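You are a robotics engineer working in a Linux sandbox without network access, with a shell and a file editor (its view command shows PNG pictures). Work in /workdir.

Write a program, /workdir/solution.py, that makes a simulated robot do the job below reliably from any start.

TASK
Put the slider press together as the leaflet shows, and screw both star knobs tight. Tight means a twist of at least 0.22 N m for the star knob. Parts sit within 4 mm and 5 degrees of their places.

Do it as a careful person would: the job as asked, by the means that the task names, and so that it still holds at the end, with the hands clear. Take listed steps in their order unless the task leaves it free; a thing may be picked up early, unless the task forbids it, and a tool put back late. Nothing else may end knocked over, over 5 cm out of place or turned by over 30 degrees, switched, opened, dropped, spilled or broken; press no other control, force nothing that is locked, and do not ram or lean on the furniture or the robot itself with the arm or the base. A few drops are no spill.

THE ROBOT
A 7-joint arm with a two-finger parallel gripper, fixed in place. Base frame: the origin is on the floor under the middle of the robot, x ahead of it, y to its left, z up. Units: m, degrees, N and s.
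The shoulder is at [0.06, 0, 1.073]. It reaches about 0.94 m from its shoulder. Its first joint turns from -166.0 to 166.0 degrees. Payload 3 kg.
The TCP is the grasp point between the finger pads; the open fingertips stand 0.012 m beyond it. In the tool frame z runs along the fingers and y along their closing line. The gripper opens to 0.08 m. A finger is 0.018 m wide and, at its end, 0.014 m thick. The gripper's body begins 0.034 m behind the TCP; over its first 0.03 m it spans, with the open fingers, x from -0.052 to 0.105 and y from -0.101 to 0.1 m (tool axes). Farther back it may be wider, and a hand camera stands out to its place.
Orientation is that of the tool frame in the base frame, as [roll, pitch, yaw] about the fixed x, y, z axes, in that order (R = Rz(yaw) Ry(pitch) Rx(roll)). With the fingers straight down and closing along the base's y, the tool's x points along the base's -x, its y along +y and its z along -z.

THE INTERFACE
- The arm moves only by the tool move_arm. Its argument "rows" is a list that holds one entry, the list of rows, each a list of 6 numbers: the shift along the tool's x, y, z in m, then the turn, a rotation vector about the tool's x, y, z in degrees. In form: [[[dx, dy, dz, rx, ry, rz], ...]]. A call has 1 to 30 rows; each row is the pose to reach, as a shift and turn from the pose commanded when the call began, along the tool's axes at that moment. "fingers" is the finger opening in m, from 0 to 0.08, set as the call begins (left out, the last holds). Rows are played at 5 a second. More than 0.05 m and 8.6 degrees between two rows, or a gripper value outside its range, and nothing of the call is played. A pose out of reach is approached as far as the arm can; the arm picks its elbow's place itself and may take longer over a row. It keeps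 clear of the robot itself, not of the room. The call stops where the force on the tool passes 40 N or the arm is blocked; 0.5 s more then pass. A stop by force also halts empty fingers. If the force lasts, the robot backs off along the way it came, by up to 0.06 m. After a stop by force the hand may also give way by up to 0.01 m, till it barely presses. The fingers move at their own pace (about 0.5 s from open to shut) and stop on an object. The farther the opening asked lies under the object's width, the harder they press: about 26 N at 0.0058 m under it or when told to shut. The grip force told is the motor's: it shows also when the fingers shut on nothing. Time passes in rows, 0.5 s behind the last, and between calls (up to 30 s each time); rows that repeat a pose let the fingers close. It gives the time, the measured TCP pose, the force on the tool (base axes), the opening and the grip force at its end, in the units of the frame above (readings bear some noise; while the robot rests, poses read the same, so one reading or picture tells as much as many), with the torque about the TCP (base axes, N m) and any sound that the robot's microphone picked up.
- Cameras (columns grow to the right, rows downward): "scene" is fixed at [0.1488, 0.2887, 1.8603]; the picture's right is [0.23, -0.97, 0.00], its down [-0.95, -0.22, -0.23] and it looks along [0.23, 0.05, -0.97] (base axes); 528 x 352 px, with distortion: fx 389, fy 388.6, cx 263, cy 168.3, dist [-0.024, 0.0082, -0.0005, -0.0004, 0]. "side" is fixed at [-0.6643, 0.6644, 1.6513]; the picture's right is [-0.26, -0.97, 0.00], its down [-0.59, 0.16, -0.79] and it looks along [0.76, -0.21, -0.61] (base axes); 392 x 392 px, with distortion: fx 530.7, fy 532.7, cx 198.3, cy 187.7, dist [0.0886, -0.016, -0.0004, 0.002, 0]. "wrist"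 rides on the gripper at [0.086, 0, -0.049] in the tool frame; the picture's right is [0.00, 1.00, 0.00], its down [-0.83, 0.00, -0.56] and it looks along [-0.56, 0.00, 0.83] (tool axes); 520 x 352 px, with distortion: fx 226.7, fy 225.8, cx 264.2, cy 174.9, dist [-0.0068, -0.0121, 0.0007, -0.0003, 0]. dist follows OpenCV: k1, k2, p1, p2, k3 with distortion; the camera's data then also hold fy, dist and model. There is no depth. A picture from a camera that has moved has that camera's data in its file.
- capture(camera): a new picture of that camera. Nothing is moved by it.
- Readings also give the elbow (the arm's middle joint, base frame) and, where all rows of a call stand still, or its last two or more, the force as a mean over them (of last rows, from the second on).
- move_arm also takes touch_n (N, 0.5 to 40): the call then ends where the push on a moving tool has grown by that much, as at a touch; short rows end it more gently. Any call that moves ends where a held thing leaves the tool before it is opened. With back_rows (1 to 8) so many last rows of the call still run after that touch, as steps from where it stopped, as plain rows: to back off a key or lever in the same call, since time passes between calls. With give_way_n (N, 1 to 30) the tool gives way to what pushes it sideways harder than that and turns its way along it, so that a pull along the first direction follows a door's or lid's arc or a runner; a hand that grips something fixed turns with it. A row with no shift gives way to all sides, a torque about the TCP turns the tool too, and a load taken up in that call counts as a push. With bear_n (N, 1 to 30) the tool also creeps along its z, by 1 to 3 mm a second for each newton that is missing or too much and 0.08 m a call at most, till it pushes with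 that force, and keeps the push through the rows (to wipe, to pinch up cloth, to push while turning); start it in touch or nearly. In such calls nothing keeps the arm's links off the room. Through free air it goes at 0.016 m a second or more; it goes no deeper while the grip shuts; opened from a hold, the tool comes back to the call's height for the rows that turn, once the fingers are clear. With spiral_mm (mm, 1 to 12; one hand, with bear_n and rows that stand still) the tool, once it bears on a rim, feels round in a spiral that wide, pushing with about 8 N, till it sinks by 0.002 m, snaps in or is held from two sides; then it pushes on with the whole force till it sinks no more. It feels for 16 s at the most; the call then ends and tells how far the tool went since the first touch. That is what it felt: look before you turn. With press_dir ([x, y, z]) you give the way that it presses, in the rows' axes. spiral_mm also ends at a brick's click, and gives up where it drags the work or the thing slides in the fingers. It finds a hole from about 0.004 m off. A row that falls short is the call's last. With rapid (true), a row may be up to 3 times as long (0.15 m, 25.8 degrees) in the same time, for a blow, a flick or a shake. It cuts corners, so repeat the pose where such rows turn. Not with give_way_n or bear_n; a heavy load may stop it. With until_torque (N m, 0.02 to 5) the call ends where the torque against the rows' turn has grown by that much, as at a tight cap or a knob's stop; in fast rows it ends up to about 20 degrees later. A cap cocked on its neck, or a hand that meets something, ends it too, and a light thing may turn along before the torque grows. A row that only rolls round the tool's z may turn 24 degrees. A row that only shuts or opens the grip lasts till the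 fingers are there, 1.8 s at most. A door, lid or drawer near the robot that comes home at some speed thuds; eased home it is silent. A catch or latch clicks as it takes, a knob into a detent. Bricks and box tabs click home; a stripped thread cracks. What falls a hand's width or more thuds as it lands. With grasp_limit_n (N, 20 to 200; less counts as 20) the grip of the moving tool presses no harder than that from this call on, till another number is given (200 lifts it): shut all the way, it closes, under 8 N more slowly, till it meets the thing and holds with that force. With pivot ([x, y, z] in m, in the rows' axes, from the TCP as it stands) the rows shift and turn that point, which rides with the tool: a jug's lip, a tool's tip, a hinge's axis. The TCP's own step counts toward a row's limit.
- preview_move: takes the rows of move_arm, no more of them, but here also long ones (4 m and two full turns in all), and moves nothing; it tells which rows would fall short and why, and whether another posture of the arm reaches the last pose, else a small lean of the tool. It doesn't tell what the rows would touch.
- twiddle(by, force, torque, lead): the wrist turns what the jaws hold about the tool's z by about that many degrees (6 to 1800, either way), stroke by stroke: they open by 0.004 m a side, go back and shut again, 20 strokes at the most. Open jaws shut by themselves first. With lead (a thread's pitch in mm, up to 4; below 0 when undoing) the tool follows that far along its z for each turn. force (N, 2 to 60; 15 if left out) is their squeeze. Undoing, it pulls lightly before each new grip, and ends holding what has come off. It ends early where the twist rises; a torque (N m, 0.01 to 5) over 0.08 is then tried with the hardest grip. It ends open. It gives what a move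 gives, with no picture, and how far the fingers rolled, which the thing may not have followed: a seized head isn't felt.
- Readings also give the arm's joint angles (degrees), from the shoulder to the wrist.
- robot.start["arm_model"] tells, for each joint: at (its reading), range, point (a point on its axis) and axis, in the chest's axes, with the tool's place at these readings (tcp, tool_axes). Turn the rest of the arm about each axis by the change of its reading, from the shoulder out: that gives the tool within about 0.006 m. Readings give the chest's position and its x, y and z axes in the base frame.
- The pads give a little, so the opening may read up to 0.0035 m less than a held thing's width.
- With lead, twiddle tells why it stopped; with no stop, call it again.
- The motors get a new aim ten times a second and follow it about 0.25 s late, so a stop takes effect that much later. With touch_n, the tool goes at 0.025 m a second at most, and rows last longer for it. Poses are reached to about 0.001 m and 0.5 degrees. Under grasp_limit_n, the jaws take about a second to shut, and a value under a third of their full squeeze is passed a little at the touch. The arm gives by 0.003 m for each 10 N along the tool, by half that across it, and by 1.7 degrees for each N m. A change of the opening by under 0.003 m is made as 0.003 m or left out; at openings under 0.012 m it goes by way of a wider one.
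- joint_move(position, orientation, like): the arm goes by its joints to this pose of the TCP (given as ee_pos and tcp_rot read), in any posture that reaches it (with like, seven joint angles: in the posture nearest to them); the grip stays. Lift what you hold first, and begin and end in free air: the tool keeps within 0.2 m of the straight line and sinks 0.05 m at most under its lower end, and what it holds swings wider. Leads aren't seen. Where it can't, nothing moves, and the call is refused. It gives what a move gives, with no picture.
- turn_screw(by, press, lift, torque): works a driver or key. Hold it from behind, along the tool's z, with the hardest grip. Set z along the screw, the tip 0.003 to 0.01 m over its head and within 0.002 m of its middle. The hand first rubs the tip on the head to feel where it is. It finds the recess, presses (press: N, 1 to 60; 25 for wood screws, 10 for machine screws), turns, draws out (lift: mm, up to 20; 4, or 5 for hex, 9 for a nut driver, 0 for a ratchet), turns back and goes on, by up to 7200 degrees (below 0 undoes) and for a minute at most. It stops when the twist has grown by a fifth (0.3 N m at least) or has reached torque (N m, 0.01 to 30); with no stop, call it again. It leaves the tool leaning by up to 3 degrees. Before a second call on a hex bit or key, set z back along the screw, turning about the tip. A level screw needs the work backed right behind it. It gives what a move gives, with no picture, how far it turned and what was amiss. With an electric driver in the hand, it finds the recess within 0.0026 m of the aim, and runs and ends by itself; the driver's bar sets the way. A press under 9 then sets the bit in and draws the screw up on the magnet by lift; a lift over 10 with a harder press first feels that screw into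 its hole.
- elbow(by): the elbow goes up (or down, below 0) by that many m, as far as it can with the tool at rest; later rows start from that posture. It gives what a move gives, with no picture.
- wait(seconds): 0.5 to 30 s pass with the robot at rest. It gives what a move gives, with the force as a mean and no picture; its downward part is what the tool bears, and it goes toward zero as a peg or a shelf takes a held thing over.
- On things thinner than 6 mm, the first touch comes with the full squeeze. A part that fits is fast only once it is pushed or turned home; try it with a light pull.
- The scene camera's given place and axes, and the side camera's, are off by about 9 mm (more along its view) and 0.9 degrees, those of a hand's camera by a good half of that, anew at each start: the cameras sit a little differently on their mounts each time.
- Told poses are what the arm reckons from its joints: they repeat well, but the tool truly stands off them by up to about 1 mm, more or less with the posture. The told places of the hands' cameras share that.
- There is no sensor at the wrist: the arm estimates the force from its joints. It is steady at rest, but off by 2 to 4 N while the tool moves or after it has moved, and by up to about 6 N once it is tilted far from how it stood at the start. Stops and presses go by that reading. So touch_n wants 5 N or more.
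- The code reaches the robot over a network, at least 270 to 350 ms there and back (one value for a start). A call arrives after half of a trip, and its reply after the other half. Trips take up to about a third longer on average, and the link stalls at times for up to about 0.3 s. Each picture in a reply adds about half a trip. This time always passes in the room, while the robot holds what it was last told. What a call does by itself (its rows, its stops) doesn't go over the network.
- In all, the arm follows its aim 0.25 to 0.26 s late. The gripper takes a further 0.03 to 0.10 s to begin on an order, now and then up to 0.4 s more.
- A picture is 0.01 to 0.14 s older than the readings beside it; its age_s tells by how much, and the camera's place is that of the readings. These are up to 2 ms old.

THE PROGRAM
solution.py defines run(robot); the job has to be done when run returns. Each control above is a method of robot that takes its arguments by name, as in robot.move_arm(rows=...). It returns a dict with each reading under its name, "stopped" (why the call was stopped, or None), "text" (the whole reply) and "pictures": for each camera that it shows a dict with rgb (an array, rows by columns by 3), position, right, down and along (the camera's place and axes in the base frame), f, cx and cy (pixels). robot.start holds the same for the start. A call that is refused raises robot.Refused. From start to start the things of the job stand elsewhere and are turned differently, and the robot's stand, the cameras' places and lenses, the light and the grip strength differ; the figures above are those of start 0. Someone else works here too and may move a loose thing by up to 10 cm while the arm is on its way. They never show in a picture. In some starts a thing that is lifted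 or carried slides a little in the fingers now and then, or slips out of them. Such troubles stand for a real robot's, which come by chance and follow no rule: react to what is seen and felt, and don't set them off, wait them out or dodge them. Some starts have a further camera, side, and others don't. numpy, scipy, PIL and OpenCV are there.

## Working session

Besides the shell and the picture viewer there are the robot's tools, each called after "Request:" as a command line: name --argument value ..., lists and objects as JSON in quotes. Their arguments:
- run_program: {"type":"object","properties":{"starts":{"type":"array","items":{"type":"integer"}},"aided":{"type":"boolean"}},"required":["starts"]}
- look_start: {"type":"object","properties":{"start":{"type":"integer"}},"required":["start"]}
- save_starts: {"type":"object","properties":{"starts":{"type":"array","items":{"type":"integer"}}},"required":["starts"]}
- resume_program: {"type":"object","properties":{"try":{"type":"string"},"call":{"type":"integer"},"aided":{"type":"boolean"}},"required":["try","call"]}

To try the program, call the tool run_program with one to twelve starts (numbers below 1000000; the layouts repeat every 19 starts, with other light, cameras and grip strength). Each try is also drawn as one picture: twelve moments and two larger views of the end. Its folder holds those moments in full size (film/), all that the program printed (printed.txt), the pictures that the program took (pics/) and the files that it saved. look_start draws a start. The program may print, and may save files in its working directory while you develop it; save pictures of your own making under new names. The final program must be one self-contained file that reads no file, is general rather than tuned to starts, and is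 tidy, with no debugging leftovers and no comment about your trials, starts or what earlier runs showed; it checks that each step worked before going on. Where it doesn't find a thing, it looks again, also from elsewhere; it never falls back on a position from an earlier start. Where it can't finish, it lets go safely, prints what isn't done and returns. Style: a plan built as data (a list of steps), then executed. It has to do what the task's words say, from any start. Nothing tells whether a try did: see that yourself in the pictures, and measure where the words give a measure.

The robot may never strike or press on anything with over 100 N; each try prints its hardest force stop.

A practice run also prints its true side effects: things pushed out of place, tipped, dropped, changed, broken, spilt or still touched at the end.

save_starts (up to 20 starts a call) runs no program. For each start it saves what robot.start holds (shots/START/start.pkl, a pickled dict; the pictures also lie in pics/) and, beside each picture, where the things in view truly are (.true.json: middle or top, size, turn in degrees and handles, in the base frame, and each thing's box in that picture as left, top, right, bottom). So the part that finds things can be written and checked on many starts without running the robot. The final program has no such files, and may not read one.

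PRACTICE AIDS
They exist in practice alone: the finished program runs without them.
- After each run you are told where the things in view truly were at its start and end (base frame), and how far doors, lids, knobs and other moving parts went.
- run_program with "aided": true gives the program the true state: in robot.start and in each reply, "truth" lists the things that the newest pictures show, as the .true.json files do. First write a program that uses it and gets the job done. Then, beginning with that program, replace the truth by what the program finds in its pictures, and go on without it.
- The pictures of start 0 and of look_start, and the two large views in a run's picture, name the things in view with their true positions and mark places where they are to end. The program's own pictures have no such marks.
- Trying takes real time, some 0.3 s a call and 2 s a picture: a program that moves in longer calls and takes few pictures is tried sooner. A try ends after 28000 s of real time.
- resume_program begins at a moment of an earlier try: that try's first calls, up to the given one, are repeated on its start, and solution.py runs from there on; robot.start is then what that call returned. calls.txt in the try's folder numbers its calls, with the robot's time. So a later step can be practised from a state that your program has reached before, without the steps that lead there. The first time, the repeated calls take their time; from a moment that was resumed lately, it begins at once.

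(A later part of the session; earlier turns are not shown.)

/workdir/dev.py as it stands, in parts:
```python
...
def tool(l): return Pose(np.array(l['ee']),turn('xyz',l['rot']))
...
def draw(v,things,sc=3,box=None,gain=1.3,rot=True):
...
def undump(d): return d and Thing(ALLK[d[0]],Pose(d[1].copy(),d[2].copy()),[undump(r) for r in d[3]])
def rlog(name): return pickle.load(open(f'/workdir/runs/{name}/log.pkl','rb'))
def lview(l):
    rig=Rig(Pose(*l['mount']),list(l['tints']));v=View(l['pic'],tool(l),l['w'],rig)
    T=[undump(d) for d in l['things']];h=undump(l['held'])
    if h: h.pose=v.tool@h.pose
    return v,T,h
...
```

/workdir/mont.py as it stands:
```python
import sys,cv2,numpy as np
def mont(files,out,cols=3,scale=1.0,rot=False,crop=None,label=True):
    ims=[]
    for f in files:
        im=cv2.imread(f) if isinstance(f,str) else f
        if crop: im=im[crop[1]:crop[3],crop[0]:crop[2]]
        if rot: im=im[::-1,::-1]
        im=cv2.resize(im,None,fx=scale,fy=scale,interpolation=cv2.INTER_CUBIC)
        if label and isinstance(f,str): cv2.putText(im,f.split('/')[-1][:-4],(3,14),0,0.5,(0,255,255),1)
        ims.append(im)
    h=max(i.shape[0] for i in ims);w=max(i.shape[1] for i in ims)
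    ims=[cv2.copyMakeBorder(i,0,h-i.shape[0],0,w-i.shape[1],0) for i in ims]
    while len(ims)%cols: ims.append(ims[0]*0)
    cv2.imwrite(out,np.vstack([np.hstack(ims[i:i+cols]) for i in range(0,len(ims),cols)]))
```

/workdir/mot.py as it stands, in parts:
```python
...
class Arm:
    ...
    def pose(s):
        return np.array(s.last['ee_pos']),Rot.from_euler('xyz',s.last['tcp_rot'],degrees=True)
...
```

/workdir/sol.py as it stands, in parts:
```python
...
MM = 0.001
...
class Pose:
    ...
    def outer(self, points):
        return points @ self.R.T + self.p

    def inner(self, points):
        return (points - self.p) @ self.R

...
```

```bash
cd /workdir; cat > tr.sh <<'E'
#!/bin/sh
# tr.sh run from to : compact trace
awk -v a=$2 -v b=$3 '/^#/{n=substr($1,2)+0} n>=a&&n<=b' runs/$1/trace.txt | sed -e "s/move_arm //; s/{'rows': //; s/\.0\([],]\)/\1/g; s/, /,/g; s/\/go\/move//; s/ T\[[^]]*\]//; s/the commanded pose is now the measured one//; s/look\/look capture/LOOK/" | cut -c1-${4:-210}
E
chmod +x tr.sh; grep -n -B1 TROUBLE runs/015_start1/trace.txt | cut -c1-60; ./tr.sh 015_start1 84 127
```

```text
119-#98 seat/check_hold/look/look capture
120:!!! TROUBLE the floor disc is no longer held right
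--
152-#126 t230 seat/lower/go/move move_arm {'rows': '2:[0.3, 
153:!!! TROUBLE the arm fell short of its aim
154-#127 t233 recover/survey/rise/go/move move_arm {'rows': 
155:!!! TROUBLE the arm fell short of its aim
156:!!! TROUBLE giving up
#84 t148 seat/lower/move '4:[0.7,0.3,12.7,-0.1,0.1,-0.3]','touch_n': 8} -> [431.1,506.2,771.9] [-179.6,0.2,-96.1] F[-1.1,-1.1,1.8] w50.4 g45 j[44,41,10,108,-13,32,-22] stopped in row 4: the force on the tool ch
#85 seat/lower/check_hold/LOOK
   hold floor disc was [-0,0,14.1] d [-0.2,0.2,-0.4] rot [-0,-1.2,-0.1] ev 0.66 truth-est [-0.9,-1.2,0.1] tilt 0/1.5 
#86 t150 seat/let_go/grip '3:[0,0,0,0,0,0]','fingers': 0.06} -> [431.1,506.2,771.9] [-179.6,0.2,-96.1] F[-1.2,-0.8,0.9] w60.5 g0 j[44,41,10,108,-13,32,-22]  
#87 t152 seat/rise '3:[-0.2,-0.5,-70,0,0,-0]'} -> [431.1,505.6,841.4] [-179.6,0.1,-96.1] F[-0.6,0.7,-0.9] w60.5 g0 j[42,32,12,110,-11,38,-23]  
#88 seat/LOOK
   confirm base True d [-0.26,0.03,0] yaw -0.18 at [389.3,459.4,740] ev 0.65
#89 t153 fetch/travel/rise '2:[-0.1,-0.2,-35.8,0,0,-0]'} -> [431.5,505.6,878.2] [-179.6,0.2,-96.1] F[-0.7,0.5,0.3] w60.5 g0 j[41,28,13,110,-10,42,-24]  
#90 t156 fetch/travel '10:[-114.6,429.4,-1.6,-0.3,0.3,33.9]','fingers': 0.065} -> [16.4,666,877] [-179.9,-0.2,-130.3] F[-0.8,-0.6,0.2] w65.4 g0 j[80,35,16,99,-12,48,51]  
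#91 t157 fetch/travel '2:[0.2,-0.6,48.7,-0.1,-0.2,-0.3]'} -> [17,665.9,827.9] [179.8,0.1,-129.6] F[0.5,-2.4,0.5] w65.4 g0 j[82,40,13,99,-12,42,51]  
#92 fetch/LOOK
   confirm floor disc True d [-0.24,0.02,0] yaw 0.00 at [16.2,664.1,744] ev 0.82
#93 t160 fetch '3:[0.9,0,34.5,0.2,0.1,0.4]','touch_n': 12} -> [16.3,665,793.9] [179.8,0.1,-130.1] F[-0.6,-2.2,0.7] w65.4 g0 j[83,43,12,99,-13,39,52]  
#94 t162 fetch '8:[-0.3,0.1,35.5,0.2,0.1,-0.1]','touch_n': 12} -> [16.9,665.3,758.1] [-179.7,-0.1,-130.1] F[-0.8,-1.8,1.5] w65.4 g0 j[83,48,11,97,-14,37,52]  
#95 t169 fetch/grip '3:[0,0,0,0,0,0]','fingers': 0.0} -> [16.8,665.1,758.5] [-179.6,0,-130.7] F[-0.7,-2.2,1.2] w53.0 g45 j[84,48,11,97,-14,37,53]  
#96 t171 seat/travel/rise '5:[0,-0.8,-121,0,0,-0]'} -> [16.6,665.4,878] [-179.7,-0.3,-130] F[-0.9,-1.1,-3.9] w53.0 g45 j[81,35,14,99,-11,48,50]  
#97 t173 seat/travel '9:[-86.6,-355.8,-0.1,0.2,-0.5,-31.1]'} -> [344.1,502.3,880.9] [-179.5,0.4,-98.8] F[0.1,1.2,-0.2] w0.0 g35 j[45,21,15,122,-9,38,-14]  {'heard': 'thud'}
#98 seat/check_hold/LOOK
!!! TROUBLE the floor disc is no longer held right
#99 t175 recover/grip '3:[0,0,0,0,0,0]','fingers': 0.008} -> [344.8,502.2,880.9] [-179.4,-0.1,-99.1] F[0.4,0,0] w8.1 g0 j[46,21,15,121,-10,38,-14]  
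#100 t177 recover/survey/rise '6:[0.3,-1.7,-158.9,0,-0,-0]'} -> [344.9,501.4,1039.5] [-179.4,-0.2,-99.1] F[0,-0.5,0.3] w8.1 g0 j[43,7,18,115,-3,58,-18]  
#101 t179 recover/survey/find_base/look_at/travel '5:[109.2,-12.1,28.7,-2.5,7.8,26.4]','fingers': 0.08} -> [339.9,391.7,1011.4] [179.7,-7.7,-125.7] F[0,-1.5,1.9] w79.8 g0 j[39,-3,15,130,1,61,-1]  
#102 recover/survey/find_base/look_at/LOOK
#103 t183 recover/survey/look_at/travel '9:[-19.2,-392.7,-4.4,-4.9,0.2,37.8]','fingers': 0.08} -> [671.1,179.5,1011.5] [179.8,-8.2,-163.9] F[0.1,-0.3,1.1] w79.8 g0 j[22,23,-6,94,3,71,-2]  
#104 recover/survey/look_at/LOOK
#105 t185 recover/survey/look_at/travel '5:[130.9,148.8,19.7,2.5,-0.2,-16.5]','fingers': 0.08} -> [502,285.8,1009.4] [-179.7,-8,-146.8] F[1.6,-1.1,-0.3] w79.8 g0 j[31,4,2,121,-0,63,0]  
#106 recover/survey/look_at/LOOK
#107 t187 recover/survey/look_at/travel/rise '1:[0.3,-0,-1.8,-0,0,0]'} -> [502.3,285.2,1011.4] [-179.8,-8,-146.9] F[1.1,-0.9,-0.7] w79.8 g0 j[31,4,2,121,-0,63,0]  
#108 t189 recover/survey/look_at/travel '5:[76.9,191.4,10.3,3,-0,-22.5]','fingers': 0.08} -> [333.2,402.6,1010.5] [-179.9,-8.2,-124.3] F[-1.7,0.5,-1.1] w79.8 g0 j[42,-2,14,129,0,61,-0]  
#109 recover/survey/look_at/LOOK
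#110 t192 recover/survey/look_at/travel '4:[-11.2,172.8,-2.6,2.6,-0.2,-19.1]','fingers': 0.08} -> [195.9,509.6,1011.4] [-179.6,-8,-105.1] F[0.4,-1.8,0.9] w79.8 g0 j[51,5,24,120,-3,63,2]  
#111 recover/survey/look_at/LOOK
#112 t194 recover/survey/look_at/travel '5:[-81.8,180,-12.5,1.9,-0.1,-16.4]','fingers': 0.08} -> [44.6,636,1012.5] [-179.9,-7.6,-88.4] F[0.2,0.3,0.7] w79.8 g0 j[68,25,28,95,-12,71,7]  
#113 recover/survey/look_at/LOOK
#114 t212 fetch/travel '4:[-8.9,-6.5,134.6,1.1,-7.6,-18.4]','fingers': 0.065} -> [51.1,627.2,877.7] [179.8,0,-69.9] F[-1.4,-1.2,-0.4] w64.7 g0 j[64,31,28,109,-20,44,-6]  
#115 t214 fetch/travel '2:[0.1,-0.7,53.4,0.2,-0,0.1]'} -> [51.2,627.3,825.2] [179.9,0.1,-69.9] F[-1,-2,0.5] w64.7 g0 j[66,37,25,109,-24,39,-4]  
#116 fetch/LOOK
   confirm floor disc True d [0.14,-0.07,0] yaw 0.02 at [51.6,625.8,740] ev 0.69
#117 t217 fetch '3:[0.4,-0.5,35.8,0.1,0.1,0.1]','touch_n': 12} -> [51.1,627,788.9] [179.8,0.1,-70] F[-1.2,0.2,0.2] w64.7 g0 j[68,41,23,108,-26,36,-3]  
#118 t219 fetch '7:[0.1,-0.8,34.5,0.2,0.1,0]','touch_n': 12} -> [51.9,627.4,754.4] [-179.9,-0.2,-70.3] F[0.9,-0.4,0.8] w64.7 g0 j[70,45,21,106,-28,34,-1]  
#119 t221 fetch/grip '3:[0,0,0,0,0,0]','fingers': 0.0} -> [51.9,627.4,754.4] [-179.9,-0.2,-70.3] F[0.7,-0.7,0.9] w50.1 g45 j[70,45,21,106,-28,34,-1]  
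#120 t223 seat/travel/rise '5:[0.4,-0.2,-125,-0,-0,0]'} -> [51.6,626.7,879.7] [-179.9,-0.2,-70.3] F[0.2,0.9,-0.2] w50.1 g45 j[64,31,28,109,-20,45,-6]  
#121 t225 seat/travel '8:[214.9,-245.1,1.5,-0.1,0,25.4]'} -> [354.9,508.5,878.9] [-179.6,-0.3,-95.6] F[-1.1,0.3,-1] w50.1 g45 j[40,24,20,119,-13,40,-16]  
#122 seat/check_hold/LOOK
   hold floor disc was [0.1,0,14.5] d [0.5,0.2,-0.7] rot [-0.1,-1.5,-0.2] ev 0.62 truth-est [-1.8,-1.2,0] tilt 0/1.4 
   confirm base True d [0.12,0.24,0] yaw 0.11 at [396.7,460.7,740] ev 0.56
#123 t228 seat/lower '5:[0.9,0.5,82.5,-0.3,-0.1,-0.1]'} -> [355,507.2,796.7] [179.9,-0.2,-95.5] F[-1.5,-1.3,1.2] w50.1 g45 j[43,34,16,118,-18,31,-13]  
#124 seat/lower/check_hold/LOOK
   hold floor disc was [0.1,0,14.5] d [-0.1,0.6,-0.5] rot [0,-1.6,0.1] ev 0.73 truth-est [-1.5,-0.6,0.5] tilt 0/1.6 
#125 t229 seat/lower '1:[-0.1,0.3,6.3,0.2,0,0.2]'} -> [353.8,507.8,791.8] [179.9,-0.3,-95.5] F[-1.8,-0.9,2.4] w50.1 g45 j[43,34,16,118,-18,31,-12]  
#126 t230 seat/lower '2:[0.3,-0.9,10.4,0.2,-0.1,0.2]'} -> [355.2,509.4,789.6] [-179.4,0.3,-95.9] F[-5.4,-4.1,20] w50.2 g45 j[44,34,15,118,-19,30,-11]  
!!! TROUBLE the arm fell short of its aim
#127 t233 recover/survey/rise '9:[-1.3,-2.6,-250.3,0,0,0]'} -> [356.6,507.5,1030.3] [-179.8,0.1,-95.9] F[-0.1,-0.3,0.7] w50.2 g45 j[36,10,24,113,-5,58,-21]  
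!!! TROUBLE the arm fell short of its aim
!!! TROUBLE giving up
```

View /workdir/runs/015_start1/film.png

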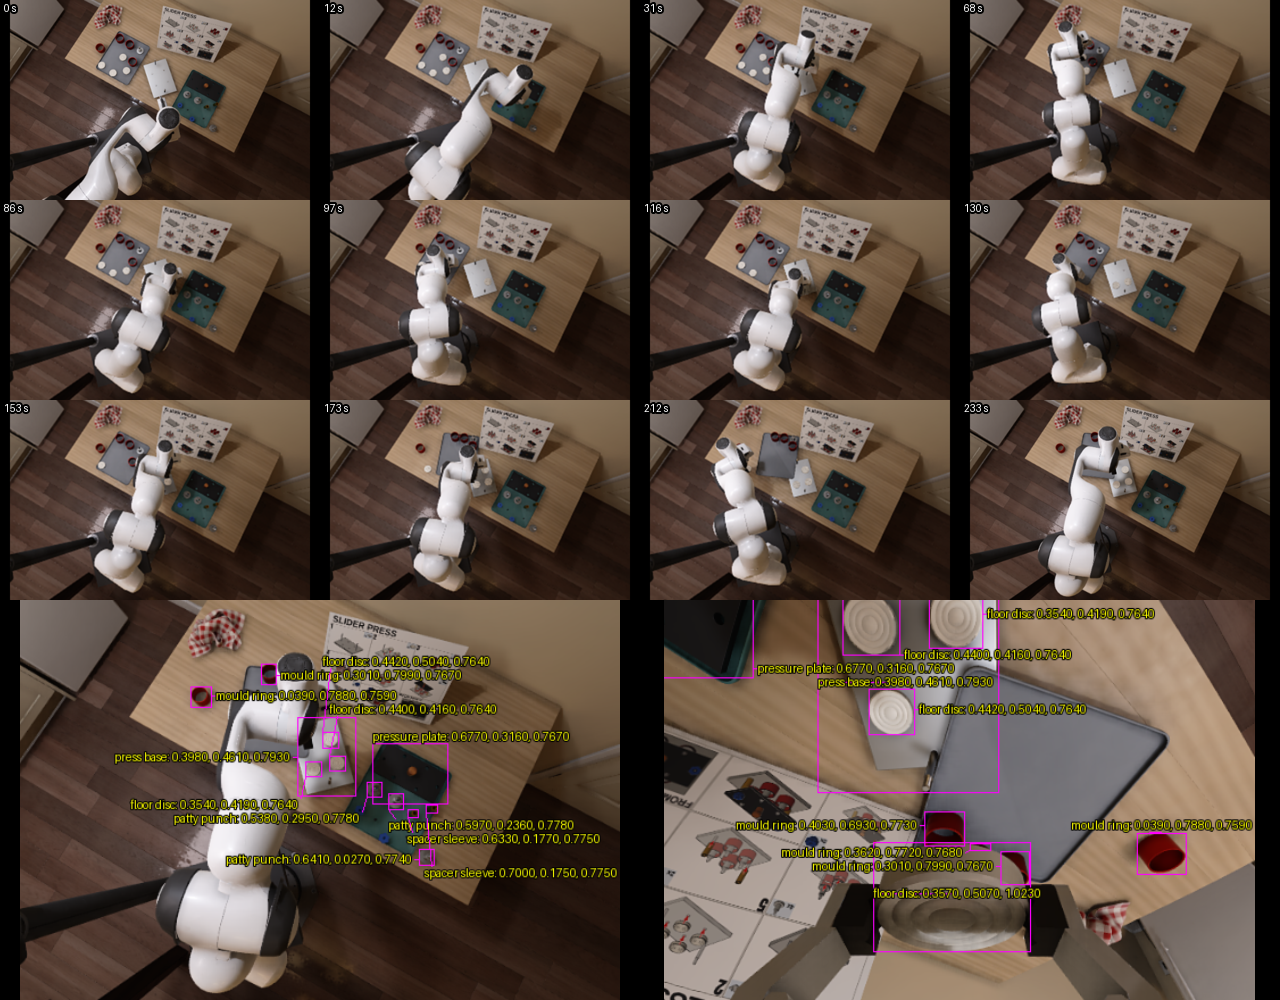

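```bash
cd /workdir; for r in 2 4 6 7 9 18; do echo "== $r"; grep -B1 TROUBLE runs/015_start$r/trace.txt | grep -v '^--' | cut -c1-70 | paste - - | cut -c1-150; done; grep -H SLID runs/015_*/trace.txt | sed 's/runs\/015_//; s/\/trace.txt//; s/, /,/g' | cut -c1-170
```

```text
== 2
#30 t78 fetch/grip move_arm {'rows': '3:[0.0, 0.0, 0.0, 0.0, 0.0, 0.0]	!!! TROUBLE the fingers did not close on the floor disc
   confirm base True d [0.38, 0.11, 0.0] yaw 0.03 at [390.0, 361.1, 74	!!! TROUBLE no floor disc can be reached
#115 recover/survey/look_at/look/look capture	!!! TROUBLE no floor disc can be reached
#130 recover/survey/look_at/look/look capture	!!! TROUBLE no floor disc can be reached
!!! TROUBLE giving up	
== 4
#70 t134 seat/travel/rise/go/move move_arm {'rows': '5:[-0.4, 0.0, -12	!!! TROUBLE stopped in row 4: the held thing left the tool; the comman
== 6
#194 t329 seat/travel/go/move move_arm {'rows': '7:[-138.7, 277.9, -1.	!!! TROUBLE stopped in row 5: the held thing left the tool; the comman
   confirm base True d [-0.2, 0.18, 0.0] yaw -0.04 at [519.8, 430.9, 7	!!! TROUBLE no punch can be reached
#278 recover/survey/look_at/look/look capture	!!! TROUBLE no punch can be reached
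#292 recover/survey/look_at/look/look capture	!!! TROUBLE no punch can be reached
!!! TROUBLE giving up	
== 7
   confirm floor disc False d [0.0, 0.0, 0.0] yaw 0.00 at [93.7, 610.3	!!! TROUBLE something has been moved
== 9
#108 t190 fetch/grip move_arm {'rows': '3:[0.0, 0.0, 0.0, 0.0, 0.0, 0.	!!! TROUBLE the fingers did not close on the ring
#225 t385 seat/travel/rise/go/move move_arm {'rows': '5:[0.0, 0.0, -12	!!! TROUBLE stopped in row 5: the held thing left the tool; the comman
#333 t538 seat/lower/rise/go/move move_arm {'rows': '2:[-1.9, -0.2, -3	!!! TROUBLE the punch does not go home
   confirm base True d [0.39, 0.09, 0.0] yaw 0.18 at [577.3, 440.5, 74	!!! TROUBLE no star knob can be reached
#584 t1108 recover/survey/find_base/look_at/travel/go/move move_arm {'	!!! TROUBLE the arm fell short of its aim
#598 t1140 recover/survey/find_base/look_at/travel/go/move move_arm {'	!!! TROUBLE the arm fell short of its aim
!!! TROUBLE giving up	
== 18
   confirm ring True d [-0.62, 0.36, 0.0] yaw -0.14 at [380.0, 480.3, 	!!! TROUBLE something has been moved
start18:   hold punch was [22.7,0.0,35.8] d [-1.5,0.1,-2.0] rot [-0.0,-1.7,-0.6] ev 0.57 truth-est [1.8,0.8,0.9] tilt 0/1.9 SLID
start18:   hold punch was [21.2,0.1,33.8] d [-26.0,-0.0,5.4] rot [0.1,-24.7,0.9] ev 0.23 truth-est [14.4,0.8,0.5] tilt 1/24.7 SLID
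start18:   hold punch was [-4.9,0.1,39.3] d [25.1,0.3,-3.4] rot [-0.0,24.0,0.1] ev 0.53 truth-est [2.4,0.5,0.3] tilt 26/24.1 SLID
start18:   hold punch was [20.2,0.4,35.9] d [-4.0,0.0,-12.2] rot [0.1,10.0,-0.9] ev 0.36 truth-est [11.6,-0.1,8.1] tilt 1/10.2 SLID
start18:   hold punch was [16.2,0.5,23.6] d [5.4,-0.4,10.1] rot [0.1,-10.0,1.0] ev 0.69 truth-est [1.1,0.2,1.0] tilt 8/9.4 SLID
start18:   hold punch was [21.6,0.0,33.7] d [-5.5,-0.2,-9.8] rot [-0.0,8.5,0.1] ev 0.33 truth-est [11.5,0.7,8.0] tilt 1/8.7 SLID
start18:   hold punch was [16.1,-0.1,23.9] d [4.2,0.0,14.4] rot [-0.0,-5.3,-0.8] ev 0.47 truth-est [4.6,0.8,-4.0] tilt 8/5.5 SLID
start18:   hold punch was [20.3,-0.1,38.3] d [-24.6,0.0,2.7] rot [0.2,-22.9,1.1] ev 0.22 truth-est [16.3,0.9,-1.9] tilt 1/23.1 SLID
start18:   hold punch was [-4.3,-0.1,41.0] d [24.9,0.5,-5.8] rot [-0.0,20.2,0.2] ev 0.55 truth-est [2.7,0.3,0.1] tilt 21/20.1 SLID
start18:   hold punch was [20.6,0.4,35.2] d [-5.1,-0.1,-11.4] rot [-0.0,9.6,0.3] ev 0.37 truth-est [12.7,0.3,7.6] tilt 1/9.5 SLID
start18:   hold punch was [15.5,0.3,23.8] d [5.0,-0.2,11.7] rot [-0.0,-9.9,-0.3] ev 0.63 truth-est [3.1,0.7,-1.2] tilt 7/9.2 SLID
start18:   hold punch was [20.5,0.1,35.5] d [-4.6,-0.1,-11.6] rot [-0.0,9.9,0.2] ev 0.36 truth-est [11.4,1.2,7.7] tilt 1/9.3 SLID
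start18:   hold punch was [15.9,-0.1,23.9] d [5.7,0.2,10.2] rot [-0.0,-9.8,-0.1] ev 0.66 truth-est [1.9,0.5,1.1] tilt 8/9.1 SLID
start18:   hold punch was [21.6,0.2,34.0] d [-5.4,0.1,-11.3] rot [0.0,9.6,-0.2] ev 0.34 truth-est [11.2,0.4,8.9] tilt 1/9.4 SLID
start18:   hold punch was [16.2,0.3,22.7] d [4.5,0.2,12.0] rot [0.0,-10.4,0.4] ev 0.67 truth-est [2.6,0.4,0.2] tilt 9/10.3 SLID
start18:   hold sleeve was [-0.5,-0.0,58.9] d [-1.7,0.3,1.5] rot [0.0,2.2,-0.1] ev 0.71 truth-est [4.0,1.2,-1.8] tilt 0/2.1 SLID
start18:   hold sleeve was [-2.2,0.3,60.4] d [2.1,-0.5,-1.8] rot [0.2,-0.2,-0.8] ev 0.62 truth-est [1.7,1.7,0.3] tilt 1/0.6 SLID
start18:   hold sleeve was [0.4,0.0,59.3] d [1.0,0.0,-2.1] rot [-0.0,-0.4,-0.0] ev 0.68 truth-est [-0.1,0.9,1.8] tilt 1/0.1 SLID
start18:   hold star knob was [-0.0,0.0,17.8] d [1.4,0.0,-1.9] rot [0.1,-0.6,-0.7] ev 0.70  SLID
start2:   hold floor disc was [-0.3,-0.0,14.8] d [0.5,0.4,2.3] rot [0.0,-1.2,0.1] ev 0.63 truth-est [-1.9,1.7,0.2] tilt 0/1.1 SLID
start2:   hold floor disc was [0.1,0.0,15.1] d [0.3,0.3,2.5] rot [-0.0,-2.0,-0.1] ev 0.58 truth-est [-1.0,1.6,-0.0] tilt 0/1.9 SLID
start4:   hold floor disc was [2.2,-0.0,15.9] d [2.2,0.1,6.8] rot [-0.0,0.2,0.6] ev 0.59 truth-est [0.6,-0.3,0.7] tilt 2/0.3 SLID
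start4:   hold sleeve was [0.2,-0.0,59.6] d [-1.8,0.4,1.7] rot [0.2,1.7,-0.5] ev 0.68 truth-est [3.7,-0.2,-2.0] tilt 0/1.8 SLID
start4:   hold sleeve was [-1.6,0.4,61.4] d [1.8,-0.2,-3.8] rot [0.1,-2.1,0.0] ev 0.71 truth-est [0.0,-0.6,1.7] tilt 1/2.4 SLID
start4:   hold sleeve was [0.2,0.2,57.5] d [-2.4,-0.2,4.3] rot [-0.3,3.7,1.4] ev 0.72 truth-est [4.6,-0.5,-2.9] tilt 1/3.4 SLID
start4:   hold sleeve was [-2.3,0.0,61.8] d [3.3,0.4,-1.6] rot [0.0,-2.6,-0.0] ev 0.76 truth-est [0.5,-0.3,1.3] tilt 2/2.8 SLID
start4:   hold sleeve was [4.2,-0.0,58.7] d [1.0,-0.2,0.6] rot [-0.2,3.4,2.0] ev 0.68 truth-est [2.4,0.3,-1.6] tilt 0/3.3 SLID
start4:   hold sleeve was [5.2,-0.2,59.3] d [2.0,0.7,-2.3] rot [-0.0,-1.3,0.2] ev 0.62 truth-est [0.3,0.3,1.5] tilt 1/1.2 SLID
start4:   hold star knob was [-0.5,-0.0,18.5] d [1.7,0.2,-1.4] rot [0.2,-0.6,0.6] ev 0.69  SLID
start5:   hold sleeve was [-0.3,0.0,59.0] d [-1.5,0.3,1.6] rot [-0.1,2.5,0.3] ev 0.74 truth-est [0.3,1.0,-2.2] tilt 1/2.8 SLID
start5:   hold sleeve was [-1.8,0.3,60.6] d [1.4,-0.1,-1.9] rot [-0.0,0.2,0.0] ev 0.66 truth-est [-1.2,1.1,-0.1] tilt 1/0.5 SLID
start5:   hold star knob was [0.1,-0.0,18.2] d [0.8,0.1,-2.2] rot [0.1,-0.7,1.9] ev 0.77  SLID
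start7:   hold sleeve was [-0.4,0.0,58.9] d [-1.4,0.2,2.1] rot [0.2,2.9,-0.7] ev 0.74 truth-est [2.5,-1.0,-2.4] tilt 0/2.9 SLID
start7:   hold sleeve was [-1.8,0.2,61.1] d [1.8,-0.1,-1.7] rot [0.1,-0.1,-0.3] ev 0.61 truth-est [0.7,-2.1,-0.3] tilt 1/0.3 SLID
start7:   hold sleeve was [0.0,0.1,59.4] d [-1.4,-0.1,2.1] rot [-0.1,1.3,0.4] ev 0.78 truth-est [2.8,-1.3,-2.0] tilt 2/1.0 SLID
start7:   hold sleeve was [-1.4,-0.0,61.5] d [2.7,-0.1,-2.2] rot [0.0,0.4,-0.3] ev 0.64 truth-est [1.2,-1.9,-0.2] tilt 1/0.6 SLID
start9:   hold punch was [1.0,-0.0,42.2] d [2.2,0.3,-0.0] rot [-0.2,3.1,1.1] ev 0.65 truth-est [-0.2,-1.4,2.5] tilt 2/2.6 SLID
start9:   hold punch was [3.2,0.3,42.1] d [-3.2,0.3,5.3] rot [0.1,-4.5,0.3] ev 0.66 truth-est [-0.8,-1.6,1.1] tilt 3/4.4 SLID
start9:   hold sleeve was [19.7,0.0,54.7] d [0.6,-0.1,0.0] rot [0.0,4.9,-1.0] ev 0.56 truth-est [2.8,-1.1,-0.9] tilt 0/5.0 SLID
start9:   hold sleeve was [20.3,-0.1,54.7] d [1.8,-0.1,-1.5] rot [-0.0,2.6,0.1] ev 0.73 truth-est [1.5,-0.8,-0.0] tilt 3/2.4 SLID
start9:   hold sleeve was [22.1,-0.3,53.2] d [2.2,0.3,-2.2] rot [-0.0,-0.4,1.4] ev 0.72 truth-est [0.1,-0.9,1.4] tilt 2/1.0 SLID
start9:   hold star knob was [1.3,0.0,17.0] d [1.4,0.4,-1.4] rot [0.2,-1.2,5.4] ev 0.68  SLID
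```

```bash
cd /workdir; ./tr.sh 015_start2 27 31 190; echo; ./tr.sh 015_start4 66 71 190;echo; ./tr.sh 015_start6 190 195 190; echo; ./tr.sh 015_start9 105 109 190; echo;  ./tr.sh 015_start9 224 225 190; echo; ./tr.sh 015_start9 252 268 200; grep -h "force passed\|40 N\|force on the tool pass" runs/015_start5/trace.txt | cut -c1-400
```

```text
#27 fetch/LOOK
   confirm floor disc True d [-0.55,0.36,0] yaw -0.02 at [-36.4,627.8,740] ev 0.78
#28 t74 fetch '3:[-0.3,0.6,35.3,-0,-0,0.2]','touch_n': 12} -> [-37.3,629.2,789.3] [180,0,-60.3] F[-3.7,-2.5,2.1] w65.0 g0 j[73,44,27,105,-30,39,-2]  
#29 t76 fetch '8:[0.6,-0.1,35.1,0,-0,-0.3]','touch_n': 12} -> [-38,628.4,754.4] [-180,0,-59.8] F[-2.3,-0.9,2] w65.0 g0 j[74,48,25,104,-32,36,-1]  
#30 t78 fetch/grip '3:[0,0,0,0,0,0]','fingers': 0.0} -> [-38,628.3,754.4] [-180,-0.1,-59.8] F[-2.2,-0.9,2] w0.0 g23 j[74,48,25,104,-32,36,-1]  
!!! TROUBLE the fingers did not close on the floor disc
#31 t80 recover/grip '3:[0,0,0,0,0,0]','fingers': 0.008} -> [-37.9,628.3,754.4] [-180,-0.1,-59.8] F[-2.3,-0.9,2] w8.0 g0 j[74,48,25,104,-32,36,-1]  

#66 fetch/LOOK
   confirm floor disc True d [-0.85,-0.06,0] yaw 0.02 at [153.2,631.6,744] ev 0.85
#67 t129 fetch '3:[0.2,0.2,35,-0,-0.2,0.1]','touch_n': 12} -> [151.4,632,792.7] [-180,0.2,-80] F[-2.7,-0.1,-0.9] w64.8 g0 j[56,43,27,105,-30,39,0]  
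#68 t131 fetch '7:[0.6,-0.4,34.6,-0,0.2,0]','touch_n': 12} -> [152.4,630.7,758.5] [-180,0.2,-80] F[-0.9,-0.7,-0.6] w64.8 g0 j[57,47,25,104,-32,36,2]  
#69 t133 fetch/grip '3:[0,0,0,0,0,0]','fingers': 0.0} -> [152.4,630.7,758.5] [-180,0.2,-80] F[-1,-0.6,-0.8] w50.8 g31 j[57,47,25,104,-32,36,2]  
#70 t134 seat/travel/rise '5:[-0.4,0,-121,-0,0,0]'} -> [152.2,631.6,848.9] [-179.9,0,-80] F[-1.6,-0.1,0.5] w0.0 g20 j[53,37,31,106,-26,44,-2] stopped in row 4: the held thing left the tool; 
!!! TROUBLE stopped in row 4: the held thing left the tool; 
#71 t136 recover/grip '3:[0,0,0,0,0,0]','fingers': 0.008} -> [152.2,631.7,848.8] [-179.9,0,-80] F[-1.8,-0.1,0.4] w8.1 g0 j[53,37,31,106,-26,44,-2]  

#190 t321 fetch '3:[-0.6,0.4,34.5,-0,-0.1,0.2]','touch_n': 12} -> [570.5,186.8,820.8] [180,0.3,-140.2] F[0.1,0.9,1.1] w38.2 g0 j[3,25,16,128,-14,28,-10]  
#191 t323 fetch '7:[0.5,-0.4,35,-0,0.3,-0.2]','touch_n': 12} -> [570.1,186.3,786.1] [180,0.3,-140.2] F[0.1,0.6,1.3] w38.2 g0 j[4,30,14,127,-16,24,-8]  
#192 t325 fetch/grip '3:[0,0,0,0,0,0]','fingers': 0.0} -> [570.2,186.4,786.3] [-179.7,0,-140.2] F[0.1,1,1.3] w23.3 g26 j[5,30,14,127,-17,25,-8]  
#193 t327 seat/travel/rise '5:[0,-0.6,-121,0,0,0]'} -> [571.1,186.1,906.8] [-180,-0.2,-140.1] F[0.3,1.2,-0.5] w23.3 g26 j[0,14,20,128,-8,39,-15]  
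#194 t329 seat/travel '7:[-138.7,277.9,-1,0.3,-0.3,-28.9]'} -> [523.9,383.9,907.5] [-179.6,-0.1,-121] F[-0.2,1,0.1] w0.0 g20 j[15,23,26,115,-15,44,-9] stopped in row 5: the held thing left t
!!! TROUBLE stopped in row 5: the held thing left the tool; 
#195 t330 recover/grip '3:[0,0,0,0,0,0]','fingers': 0.008} -> [523.8,383.6,907.6] [-179.7,0,-121.1] F[-0.8,1.3,0] w8.1 g0 j[15,23,26,116,-15,44,-10]  

#105 fetch/LOOK
   confirm ring True d [-0.72,0.83,0] yaw -0.04 at [184.6,722.5,740] ev 0.78
#106 t186 fetch '3:[0.4,-0.8,35.1,-0.1,-0,-0.1]','touch_n': 12} -> [185.7,722.3,809.8] [-179.9,0,-80.1] F[0.2,1.1,0.4] w72.7 g0 j[66,54,19,78,-20,51,-10]  
#107 t188 fetch '8:[0.2,-0.1,35.1,-0.1,-0,-0.1]','touch_n': 12} -> [185.7,721.7,774.3] [179.8,0.1,-79.8] F[0.8,0.3,0.6] w72.7 g0 j[66,58,18,77,-20,49,-10]  
#108 t190 fetch/grip '3:[0,0,0,0,0,0]','fingers': 0.0} -> [185.7,721.6,774.2] [179.8,0.1,-79.8] F[0.7,0.3,0.7] w0.0 g27 j[66,58,18,77,-20,49,-10]  
!!! TROUBLE the fingers did not close on the ring
#109 t192 recover/grip '3:[0,0,0,0,0,0]','fingers': 0.008} -> [185.7,721.6,774.2] [179.8,0.1,-79.8] F[0.7,0.3,0.7] w8.1 g0 j[66,58,18,77,-20,49,-10]  

#224 t383 fetch/grip '3:[0,0,0,0,0,0]','fingers': 0.0} -> [485.6,660,784.8] [-180,0,-100.5] F[3.3,0.3,0.7] w23.1 g35 j[49,69,16,52,-18,61,-16]  
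#225 t385 seat/travel/rise '5:[0,0,-121,0,0,0]'} -> [485.7,660.1,895.6] [-180,0,-100.5] F[1.7,0.2,-1] w0.0 g26 j[48,59,18,55,-16,68,-16] stopped in row 5: the held thing left the tool;  
!!! TROUBLE stopped in row 5: the held thing left the tool; 

#252 t439 seat/lower '1:[-0.3,0.2,6.8,-0.1,-0.1,-0.3]'} -> [635.6,464,849.1] [-179.8,-0.2,-125.4] F[-0.3,-0.2,-0.8] w23.1 g35 j[29,50,14,77,-13,55,-9]  
#253 t440 seat/lower '1:[-0.5,0.1,8.3,-0.1,-0.2,0.2]'} -> [636.2,465.2,841.8] [-179.7,-0.1,-125.4] F[1.9,1,-0.3] w23.1 g35 j[29,51,14,76,-13,54,-9]  
#254 t443 seat/lower/move '10:[0.8,0.1,34,-0.2,-0.1,0.2]','touch_n': 8} -> [636.4,464.6,814.8] [-179.9,0.3,-125.9] F[0,0.5,0.5] w23.1 g35 j[29,54,13,76,-14,51,-8] stopped in row 10: the force on the t
#255 seat/lower/check_hold/LOOK
   hold punch was [1,-0,42.2] d [-0.1,0.2,1.2] rot [0.1,1.9,-0.2] ev 0.41 truth-est [0.5,-1.3,2.3] tilt 0/1.6 
#256 t445 seat/lower/rise '2:[-0.2,-0.1,-35,0,-0,0]'} -> [635.6,464.1,849.5] [-179.9,0.3,-125.9] F[1.4,-1.1,-2.5] w23.1 g34 j[29,50,14,77,-13,54,-9]  
#257 t446 seat/lower '1:[-0.3,0,-6.3,-0,0.3,-0.3]'} -> [635.9,464.1,855.9] [179.7,-0.3,-125.4] F[-0.3,-0.8,-0.8] w23.1 g35 j[29,50,14,76,-13,56,-10]  
#258 seat/lower/check_hold/LOOK
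   hold punch was [1,-0,42.2] d [1.4,0.3,-0.1] rot [0,1.6,-0] ev 0.63 truth-est [-0.7,-1.3,2.7] tilt 1/1.9 
#259 t447 seat/lower '1:[-0,0.4,6.1,0.4,-0.3,0.2]'} -> [635.6,464.2,849.7] [-179.9,0.3,-125.9] F[0.1,-0.1,-0.6] w23.1 g35 j[29,50,14,77,-13,54,-9]  
#260 t448 seat/lower '1:[-0,0.2,8.9,-0,0.3,-0.3]'} -> [636,464.6,841.3] [-179.8,-0.1,-125.4] F[0.2,0.1,-0.5] w23.1 g36 j[29,51,14,76,-13,54,-9]  
#261 t451 seat/lower/move '10:[0.4,0.4,33.5,-0.1,-0.1,0.2]','touch_n': 8} -> [635.9,465,814.8] [-179.9,0.1,-125.9] F[0.6,-0.5,1.6] w23.1 g35 j[29,54,13,76,-14,52,-8] stopped in row 10: the force on th
#262 seat/lower/check_hold/LOOK
   hold punch was [1,0,42.2] d [-0.1,0.5,1.3] rot [0.1,1.4,-0.2] ev 0.42 truth-est [0.7,-1.4,1.2] tilt 0/1.4 
#263 t453 seat/lower/rise '2:[-0.1,-0.1,-35,0,-0,-0]'} -> [634.8,464.3,849.6] [-179.9,0,-125.9] F[0.8,0.4,-0.9] w23.1 g36 j[29,50,14,77,-13,54,-9]  
#264 t454 seat/lower '1:[-0.5,-0.6,-6.2,0,-0,-0.3]'} -> [636,464.9,855.3] [-179.9,0,-125.3] F[0,-0.7,-2.3] w23.1 g35 j[29,50,14,77,-13,55,-9]  
#265 seat/lower/check_hold/LOOK
   hold punch was [1,0,42.2] d [1.2,0,0.2] rot [0.1,1.3,-0.2] ev 0.61 truth-est [-0.8,-0.7,2.9] tilt 0/1.3 
#266 t456 seat/lower '1:[-0.3,-1.4,5.5,0,0,0.5]'} -> [637.5,464.4,850.4] [-179.9,0,-125.9] F[1.5,-1.4,-0.5] w23.1 g35 j[29,50,14,76,-13,55,-9]  
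#267 t457 seat/lower '1:[0.2,0.1,9.6,0,-0,-0.1]'} -> [637.1,463.7,840.3] [-179.9,0,-125.9] F[-0.1,-0.4,-0.8] w23.1 g35 j[29,51,14,77,-13,54,-9]  
#268 t460 seat/lower/move '10:[-0.6,0.3,32.5,0,-0,-0.1]','touch_n': 8} -> [637.9,464.2,814.5] [-179.9,0.1,-125.8] F[0.4,-0.9,-0.2] w23.1 g35 j[29,54,13,76,-14,52,-9] stopped in row 10: the force on th
#409 t849 seat/lower/move move_arm {'rows': '5:[-1.1, 0.2, 15.8, -0.0, 0.1, -0.1]', 'touch_n': 8} -> [372.0, 463.4, 864.1] [179.7, -0.5, -101.1] F[0.7, -0.4, 2.0] T[-0.07, 0.04, -0.14] w34.5 g26 j[28.0, 23.0, 28.0, 125.0, -18.0, 37.0, -11.0] stopped in row 2: the force on the tool passed its limit at 40 N (the readings are from after the stop); the commanded pose is now the measured one 
```

```bash
cd /workdir; cat >> dev.py <<'E'
def show(pairs,out='v/a.png',sc=1.25,cols=2,marks=True):
    ims=[];cache={}
    for name,n in pairs:
        L=cache.setdefault(name,None) or rlog(name);cache[name]=L
        l=[l for l in L if l['n']>=n][0]
        v,T,h=lview(l);im=draw(v,(T+([h] if h else [])) if marks else [],2);im=cv2.resize(im,None,fx=sc/2,fy=sc/2,interpolation=cv2.INTER_AREA)
        cv2.putText(im,'%s #%d %s'%(name,l['n'],l['tag'][:24]),(4,16),0,.5,(0,255,255),1);ims.append(im)
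    while len(ims)%cols: ims.append(0*ims[0])
    cv2.imwrite(out,np.vstack([np.hstack(ims[i:i+cols]) for i in range(0,len(ims),cols)]))
E
python - <<'E'
from dev import *
show([('015_start2',27),('015_start6',198),('015_start9',105),('015_start9',258),('015_start1',92),('015_start4',74)],sc=1.2)
E
```

```text
(no output)
```

View /workdir/v/a.png

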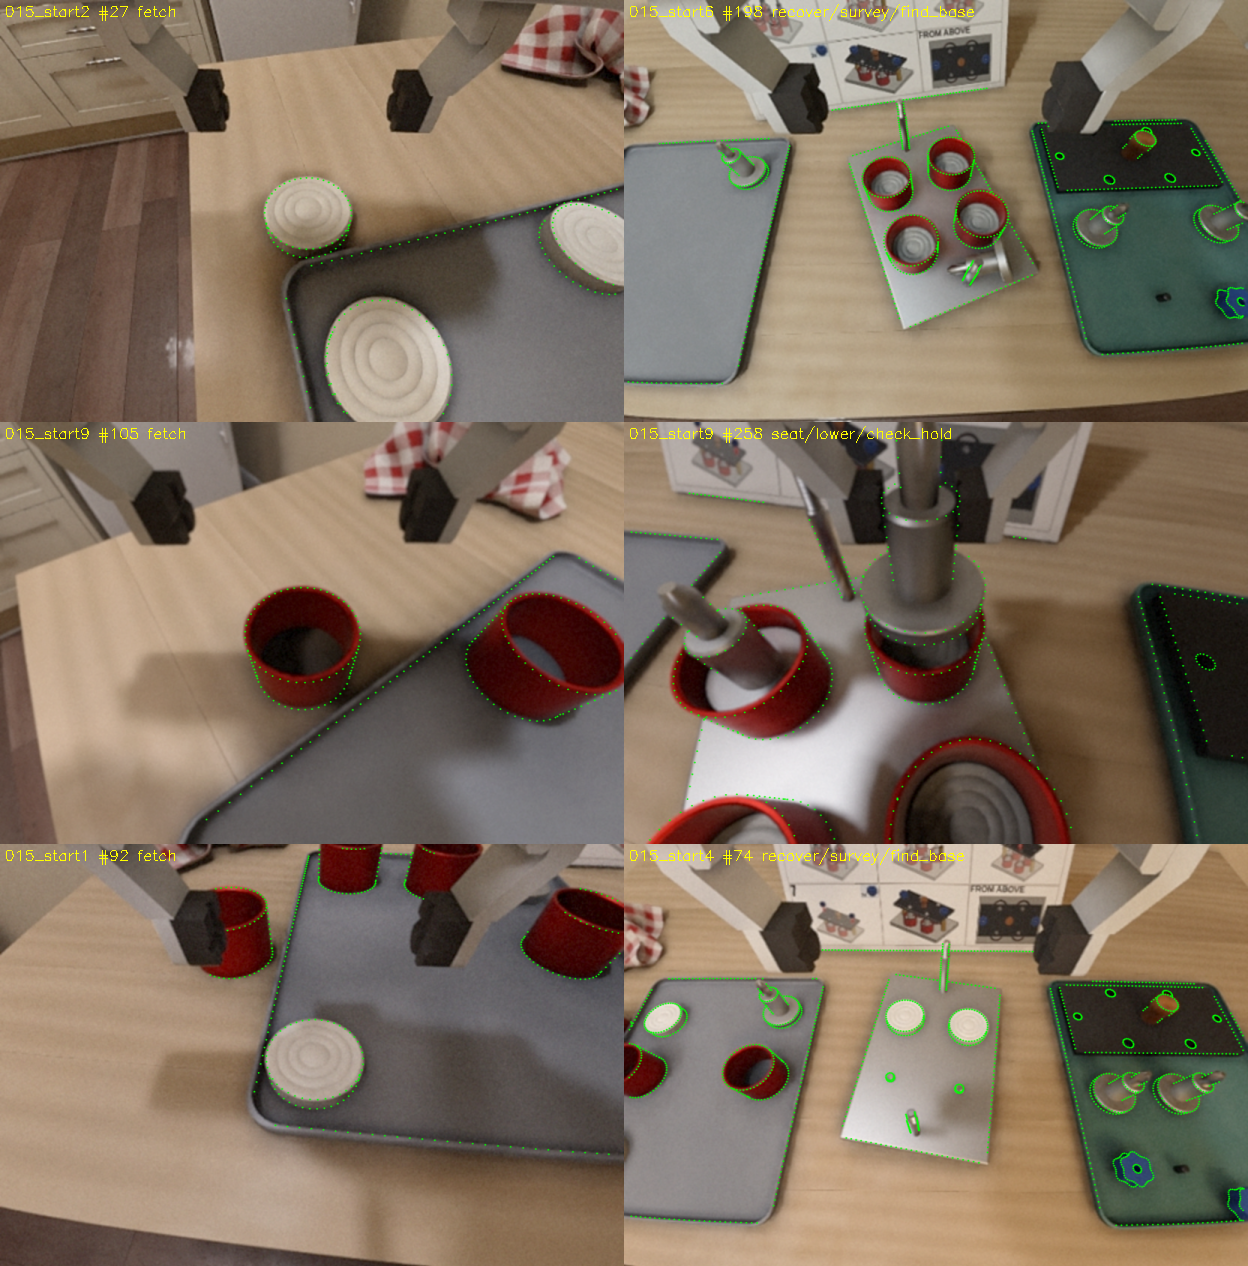

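```bash
cd /workdir; ./tr.sh 015_start5 405 418 175 | grep -v "^   conf"; echo; grep "confirm base" runs/015_start7/trace.txt | sed 's/.*yaw//' | cut -c1-26 | tr '\n' ';' | sed 's/ at//g; s/, 74[0.]*//g'; echo;  ./tr.sh 015_start9 582 584; python - <<'E'
from dev import *
import glob
# true in-hand pose along each carry
for name in sorted(glob.glob('runs/01[45]_*')):
    name=name[5:];prev=None;rows=[]
    for l in rlog(name):
        if not l['held']: 
            if rows and (np.ptp(np.array(rows)[:,:3],axis=0).max()>2.5 or max(abs(np.array(rows)[:,2]))>2.5): print(name,n0,kind,' | '.join('%.0f %.0f %.0f t%d'%tuple(r) for r in rows[:6]))
            rows=[];prev=None;continue
        kind=l['held'][0];T=[t for t in l['truth'] or [] if t['name'].split()[-1]==kind.split()[-1]]
        if not T or l['w']<.005: continue
        tl=tool(l);t=min(T,key=lambda t:np.linalg.norm(t['centre']-tl.p))
        if prev is None: prev=undump(l['held']);n0=l['n']
        mid=prev.pose.outer(np.array([0,0,{'floor disc':6,'ring':19,'punch':34.5,'sleeve':31,'pressure plate':23,'star knob':11}[kind]*MM]))
        d=(tl.inner(np.array(t['centre']))-mid)*1000
        if np.linalg.norm(d)<30: rows.append([*d,t['tilt']])
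E
```

```text
#405 t845 seat/lower '1:[-0.6,0.3,-6.5,-0.1,-0.4,0.4]'} -> [370,465,880.7] [179.8,-0.5,-101.1] F[0.3,-0.3,-0.5] w34.5 g26 j[27,21,29,125,-16,39,-12]  
#406 seat/lower/check_hold/LOOK
   hold star knob was [0.9,0.1,16] d [-0.3,-0.2,0.1] rot [0,0.6,0.5] ev 0.80  
#407 t847 seat/lower '1:[0.2,-1.6,6.1,-0,0.1,-0.1]'} -> [370.8,465.4,875.3] [179.7,-0.5,-101.1] F[0.8,-0.8,0.3] w34.5 g26 j[27,22,29,124,-17,38,-11]  
#408 t848 seat/lower '1:[0.7,-0.9,9.7,0.1,0.1,-0.1]'} -> [371.6,463.5,865.4] [179.8,-0.5,-101.1] F[0.4,-0.3,1.8] w34.5 g26 j[28,23,28,125,-18,37,-11]  
#409 t849 seat/lower/move '5:[-1.1,0.2,15.8,-0,0.1,-0.1]','touch_n': 8} -> [372,463.4,864.1] [179.7,-0.5,-101.1] F[0.7,-0.4,2] w34.5 g26 j[28,23,28,125,-18,37,-11] stopped in 
#410 seat/lower/check_hold/LOOK
   hold star knob was [0.9,0.1,16] d [0.1,-0,0.2] rot [0.1,0.6,0.5] ev 0.79  
#411 t851 seat/lower/rise '1:[0.1,0.1,-10.5,0,0,-0]'} -> [371.4,463.5,873.9] [179.7,-0.5,-101.1] F[0.9,0.4,0.3] w34.5 g26 j[27,22,29,125,-17,38,-11]  
#412 t852 seat/lower '1:[-0.6,1.8,-6.7,0.1,0.1,-0.1]'} -> [370.3,464.2,881.2] [179.7,-0.5,-101.1] F[0.5,0.2,0.6] w34.5 g26 j[27,21,29,125,-16,39,-12]  
#413 seat/lower/check_hold/LOOK
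   hold star knob was [0.9,0.1,16] d [-0.2,-0.1,0.2] rot [0,0.6,0.6] ev 0.79  
#414 t854 seat/lower '1:[-1.8,0.9,6.6,0.1,0.1,-0.1]'} -> [369.9,466.8,874.4] [179.7,-0.5,-101.1] F[0.4,0.4,0] w34.5 g25 j[28,22,29,124,-17,38,-11]  
#415 t855 seat/lower '1:[0.6,0,8.8,0.1,0.1,-0.1]'} -> [369.6,465.3,865.7] [179.9,-1,-100.6] F[0.8,0.2,1.1] w34.5 g26 j[28,23,28,124,-18,38,-10]  
#416 t857 seat/lower/move '5:[-1.1,0,16.1,-0.1,-0.4,0.4]','touch_n': 8} -> [369.4,465.2,863.4] [179.8,-0.8,-100.9] F[0,-1,2.6] w34.7 g25 j[28,23,28,124,-18,37,-10] stopped in 
#417 seat/lower/check_hold/LOOK
   hold star knob was [0.9,0.1,16] d [-0.1,-0.2,0.1] rot [0,0.8,0.8] ev 0.77  
#418 t859 seat/lower/rise '1:[0.2,0,-11.2,0,-0,-0]'} -> [369.4,465.2,874.4] [179.8,-0.9,-100.9] F[0.7,-0.6,-1.1] w34.5 g26 j[28,22,29,124,-17,38,-11]  

 -0.03 [376.7, 441.8, 7; 0.16 [376.5, 441.8; 0.26 [376.6, 442.1; 0.09 [376.8, 441.8; 0.19 [376.8, 441.7; 0.26 [376.6, 441.9; -0.33 [376.7, 442.0, 7; 0.01 [376.7, 441.7; 0.00 [376.7, 441.4; 0.06 [376.8, 441.6; 0.17 [376.6, 442.1; 0.14 [377.6, 442.3; 0.07 [376.9, 442.3; -0.17 [377.1, 441.9, 7; 0.25 [377.3, 442.1; 0.11 [377.2, 442.0; -0.31 [377.5, 441.7, 7; 0.00 [377.4, 441.9; 0.44 [377.6, 441.8; -0.09 [377.7, 441.7, 7; -0.18 [377.8, 441.7, 7; -0.12 [377.5, 442.0, 7; 0.17 [378.0, 441.9; 0.06 [377.5, 441.8; -0.14 [377.7, 441.5, 7; 0.03 [377.5, 442.0; 0.03 [378.0, 441.5; -0.18 [377.1, 441.7, 7; 0.22 [377.7, 441.8; -0.30 [377.5, 441.7, 7; 0.30 [378.1, 442.3; -0.27 [377.8, 442.3, 7; 0.74 [377.8, 441.9; 0.53 [371.9, 440.2;
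#582 recover/survey/find_base/look_at/LOOK
#583 t1105 recover/survey/find_base/look_at/travel/rise '1:[0.8,0,-5.4,-0,-0,0]'} -> [484,-295.6,1011.3] [179.6,-8.2,145.2] F[1,-0.3,0.6] w80.0 g0 j[-11,3,-24,122,2,63,-1]  
#584 t1108 recover/survey/find_base/look_at/travel '22:[899.8,332.6,132,19.9,0.4,-138.4]','fingers': 0.08} -> [241.6,51.1,1011.6] [179.8,-8.2,-154] F[-0.8,-0.1,0.1] w80.0 g0 j[48,-76,-32,174,-28,88,19]  {'out o
!!! TROUBLE the arm fell short of its aim
015_start2 73 floor disc -1 2 3 t0 | -0 2 3 t1 | -0 2 3 t0
015_start2 92 floor disc -1 2 3 t0 | -1 1 2 t2 | -1 1 2 t0
015_start4 112 floor disc 3 -0 8 t2 | 3 -0 7 t1 | 3 -1 7 t0
015_start4 279 sleeve 1 0 -0 t0 | 1 -0 -0 t1 | 0 -0 0 t2 | -0 1 0 t2 | 0 -0 -0 t1 | -0 0 -0 t1
015_start9 249 punch -0 -2 2 t0 | -0 -1 3 t0 | -1 -1 4 t0 | -0 -1 3 t1 | -0 -1 3 t0 | -0 -1 3 t0
```

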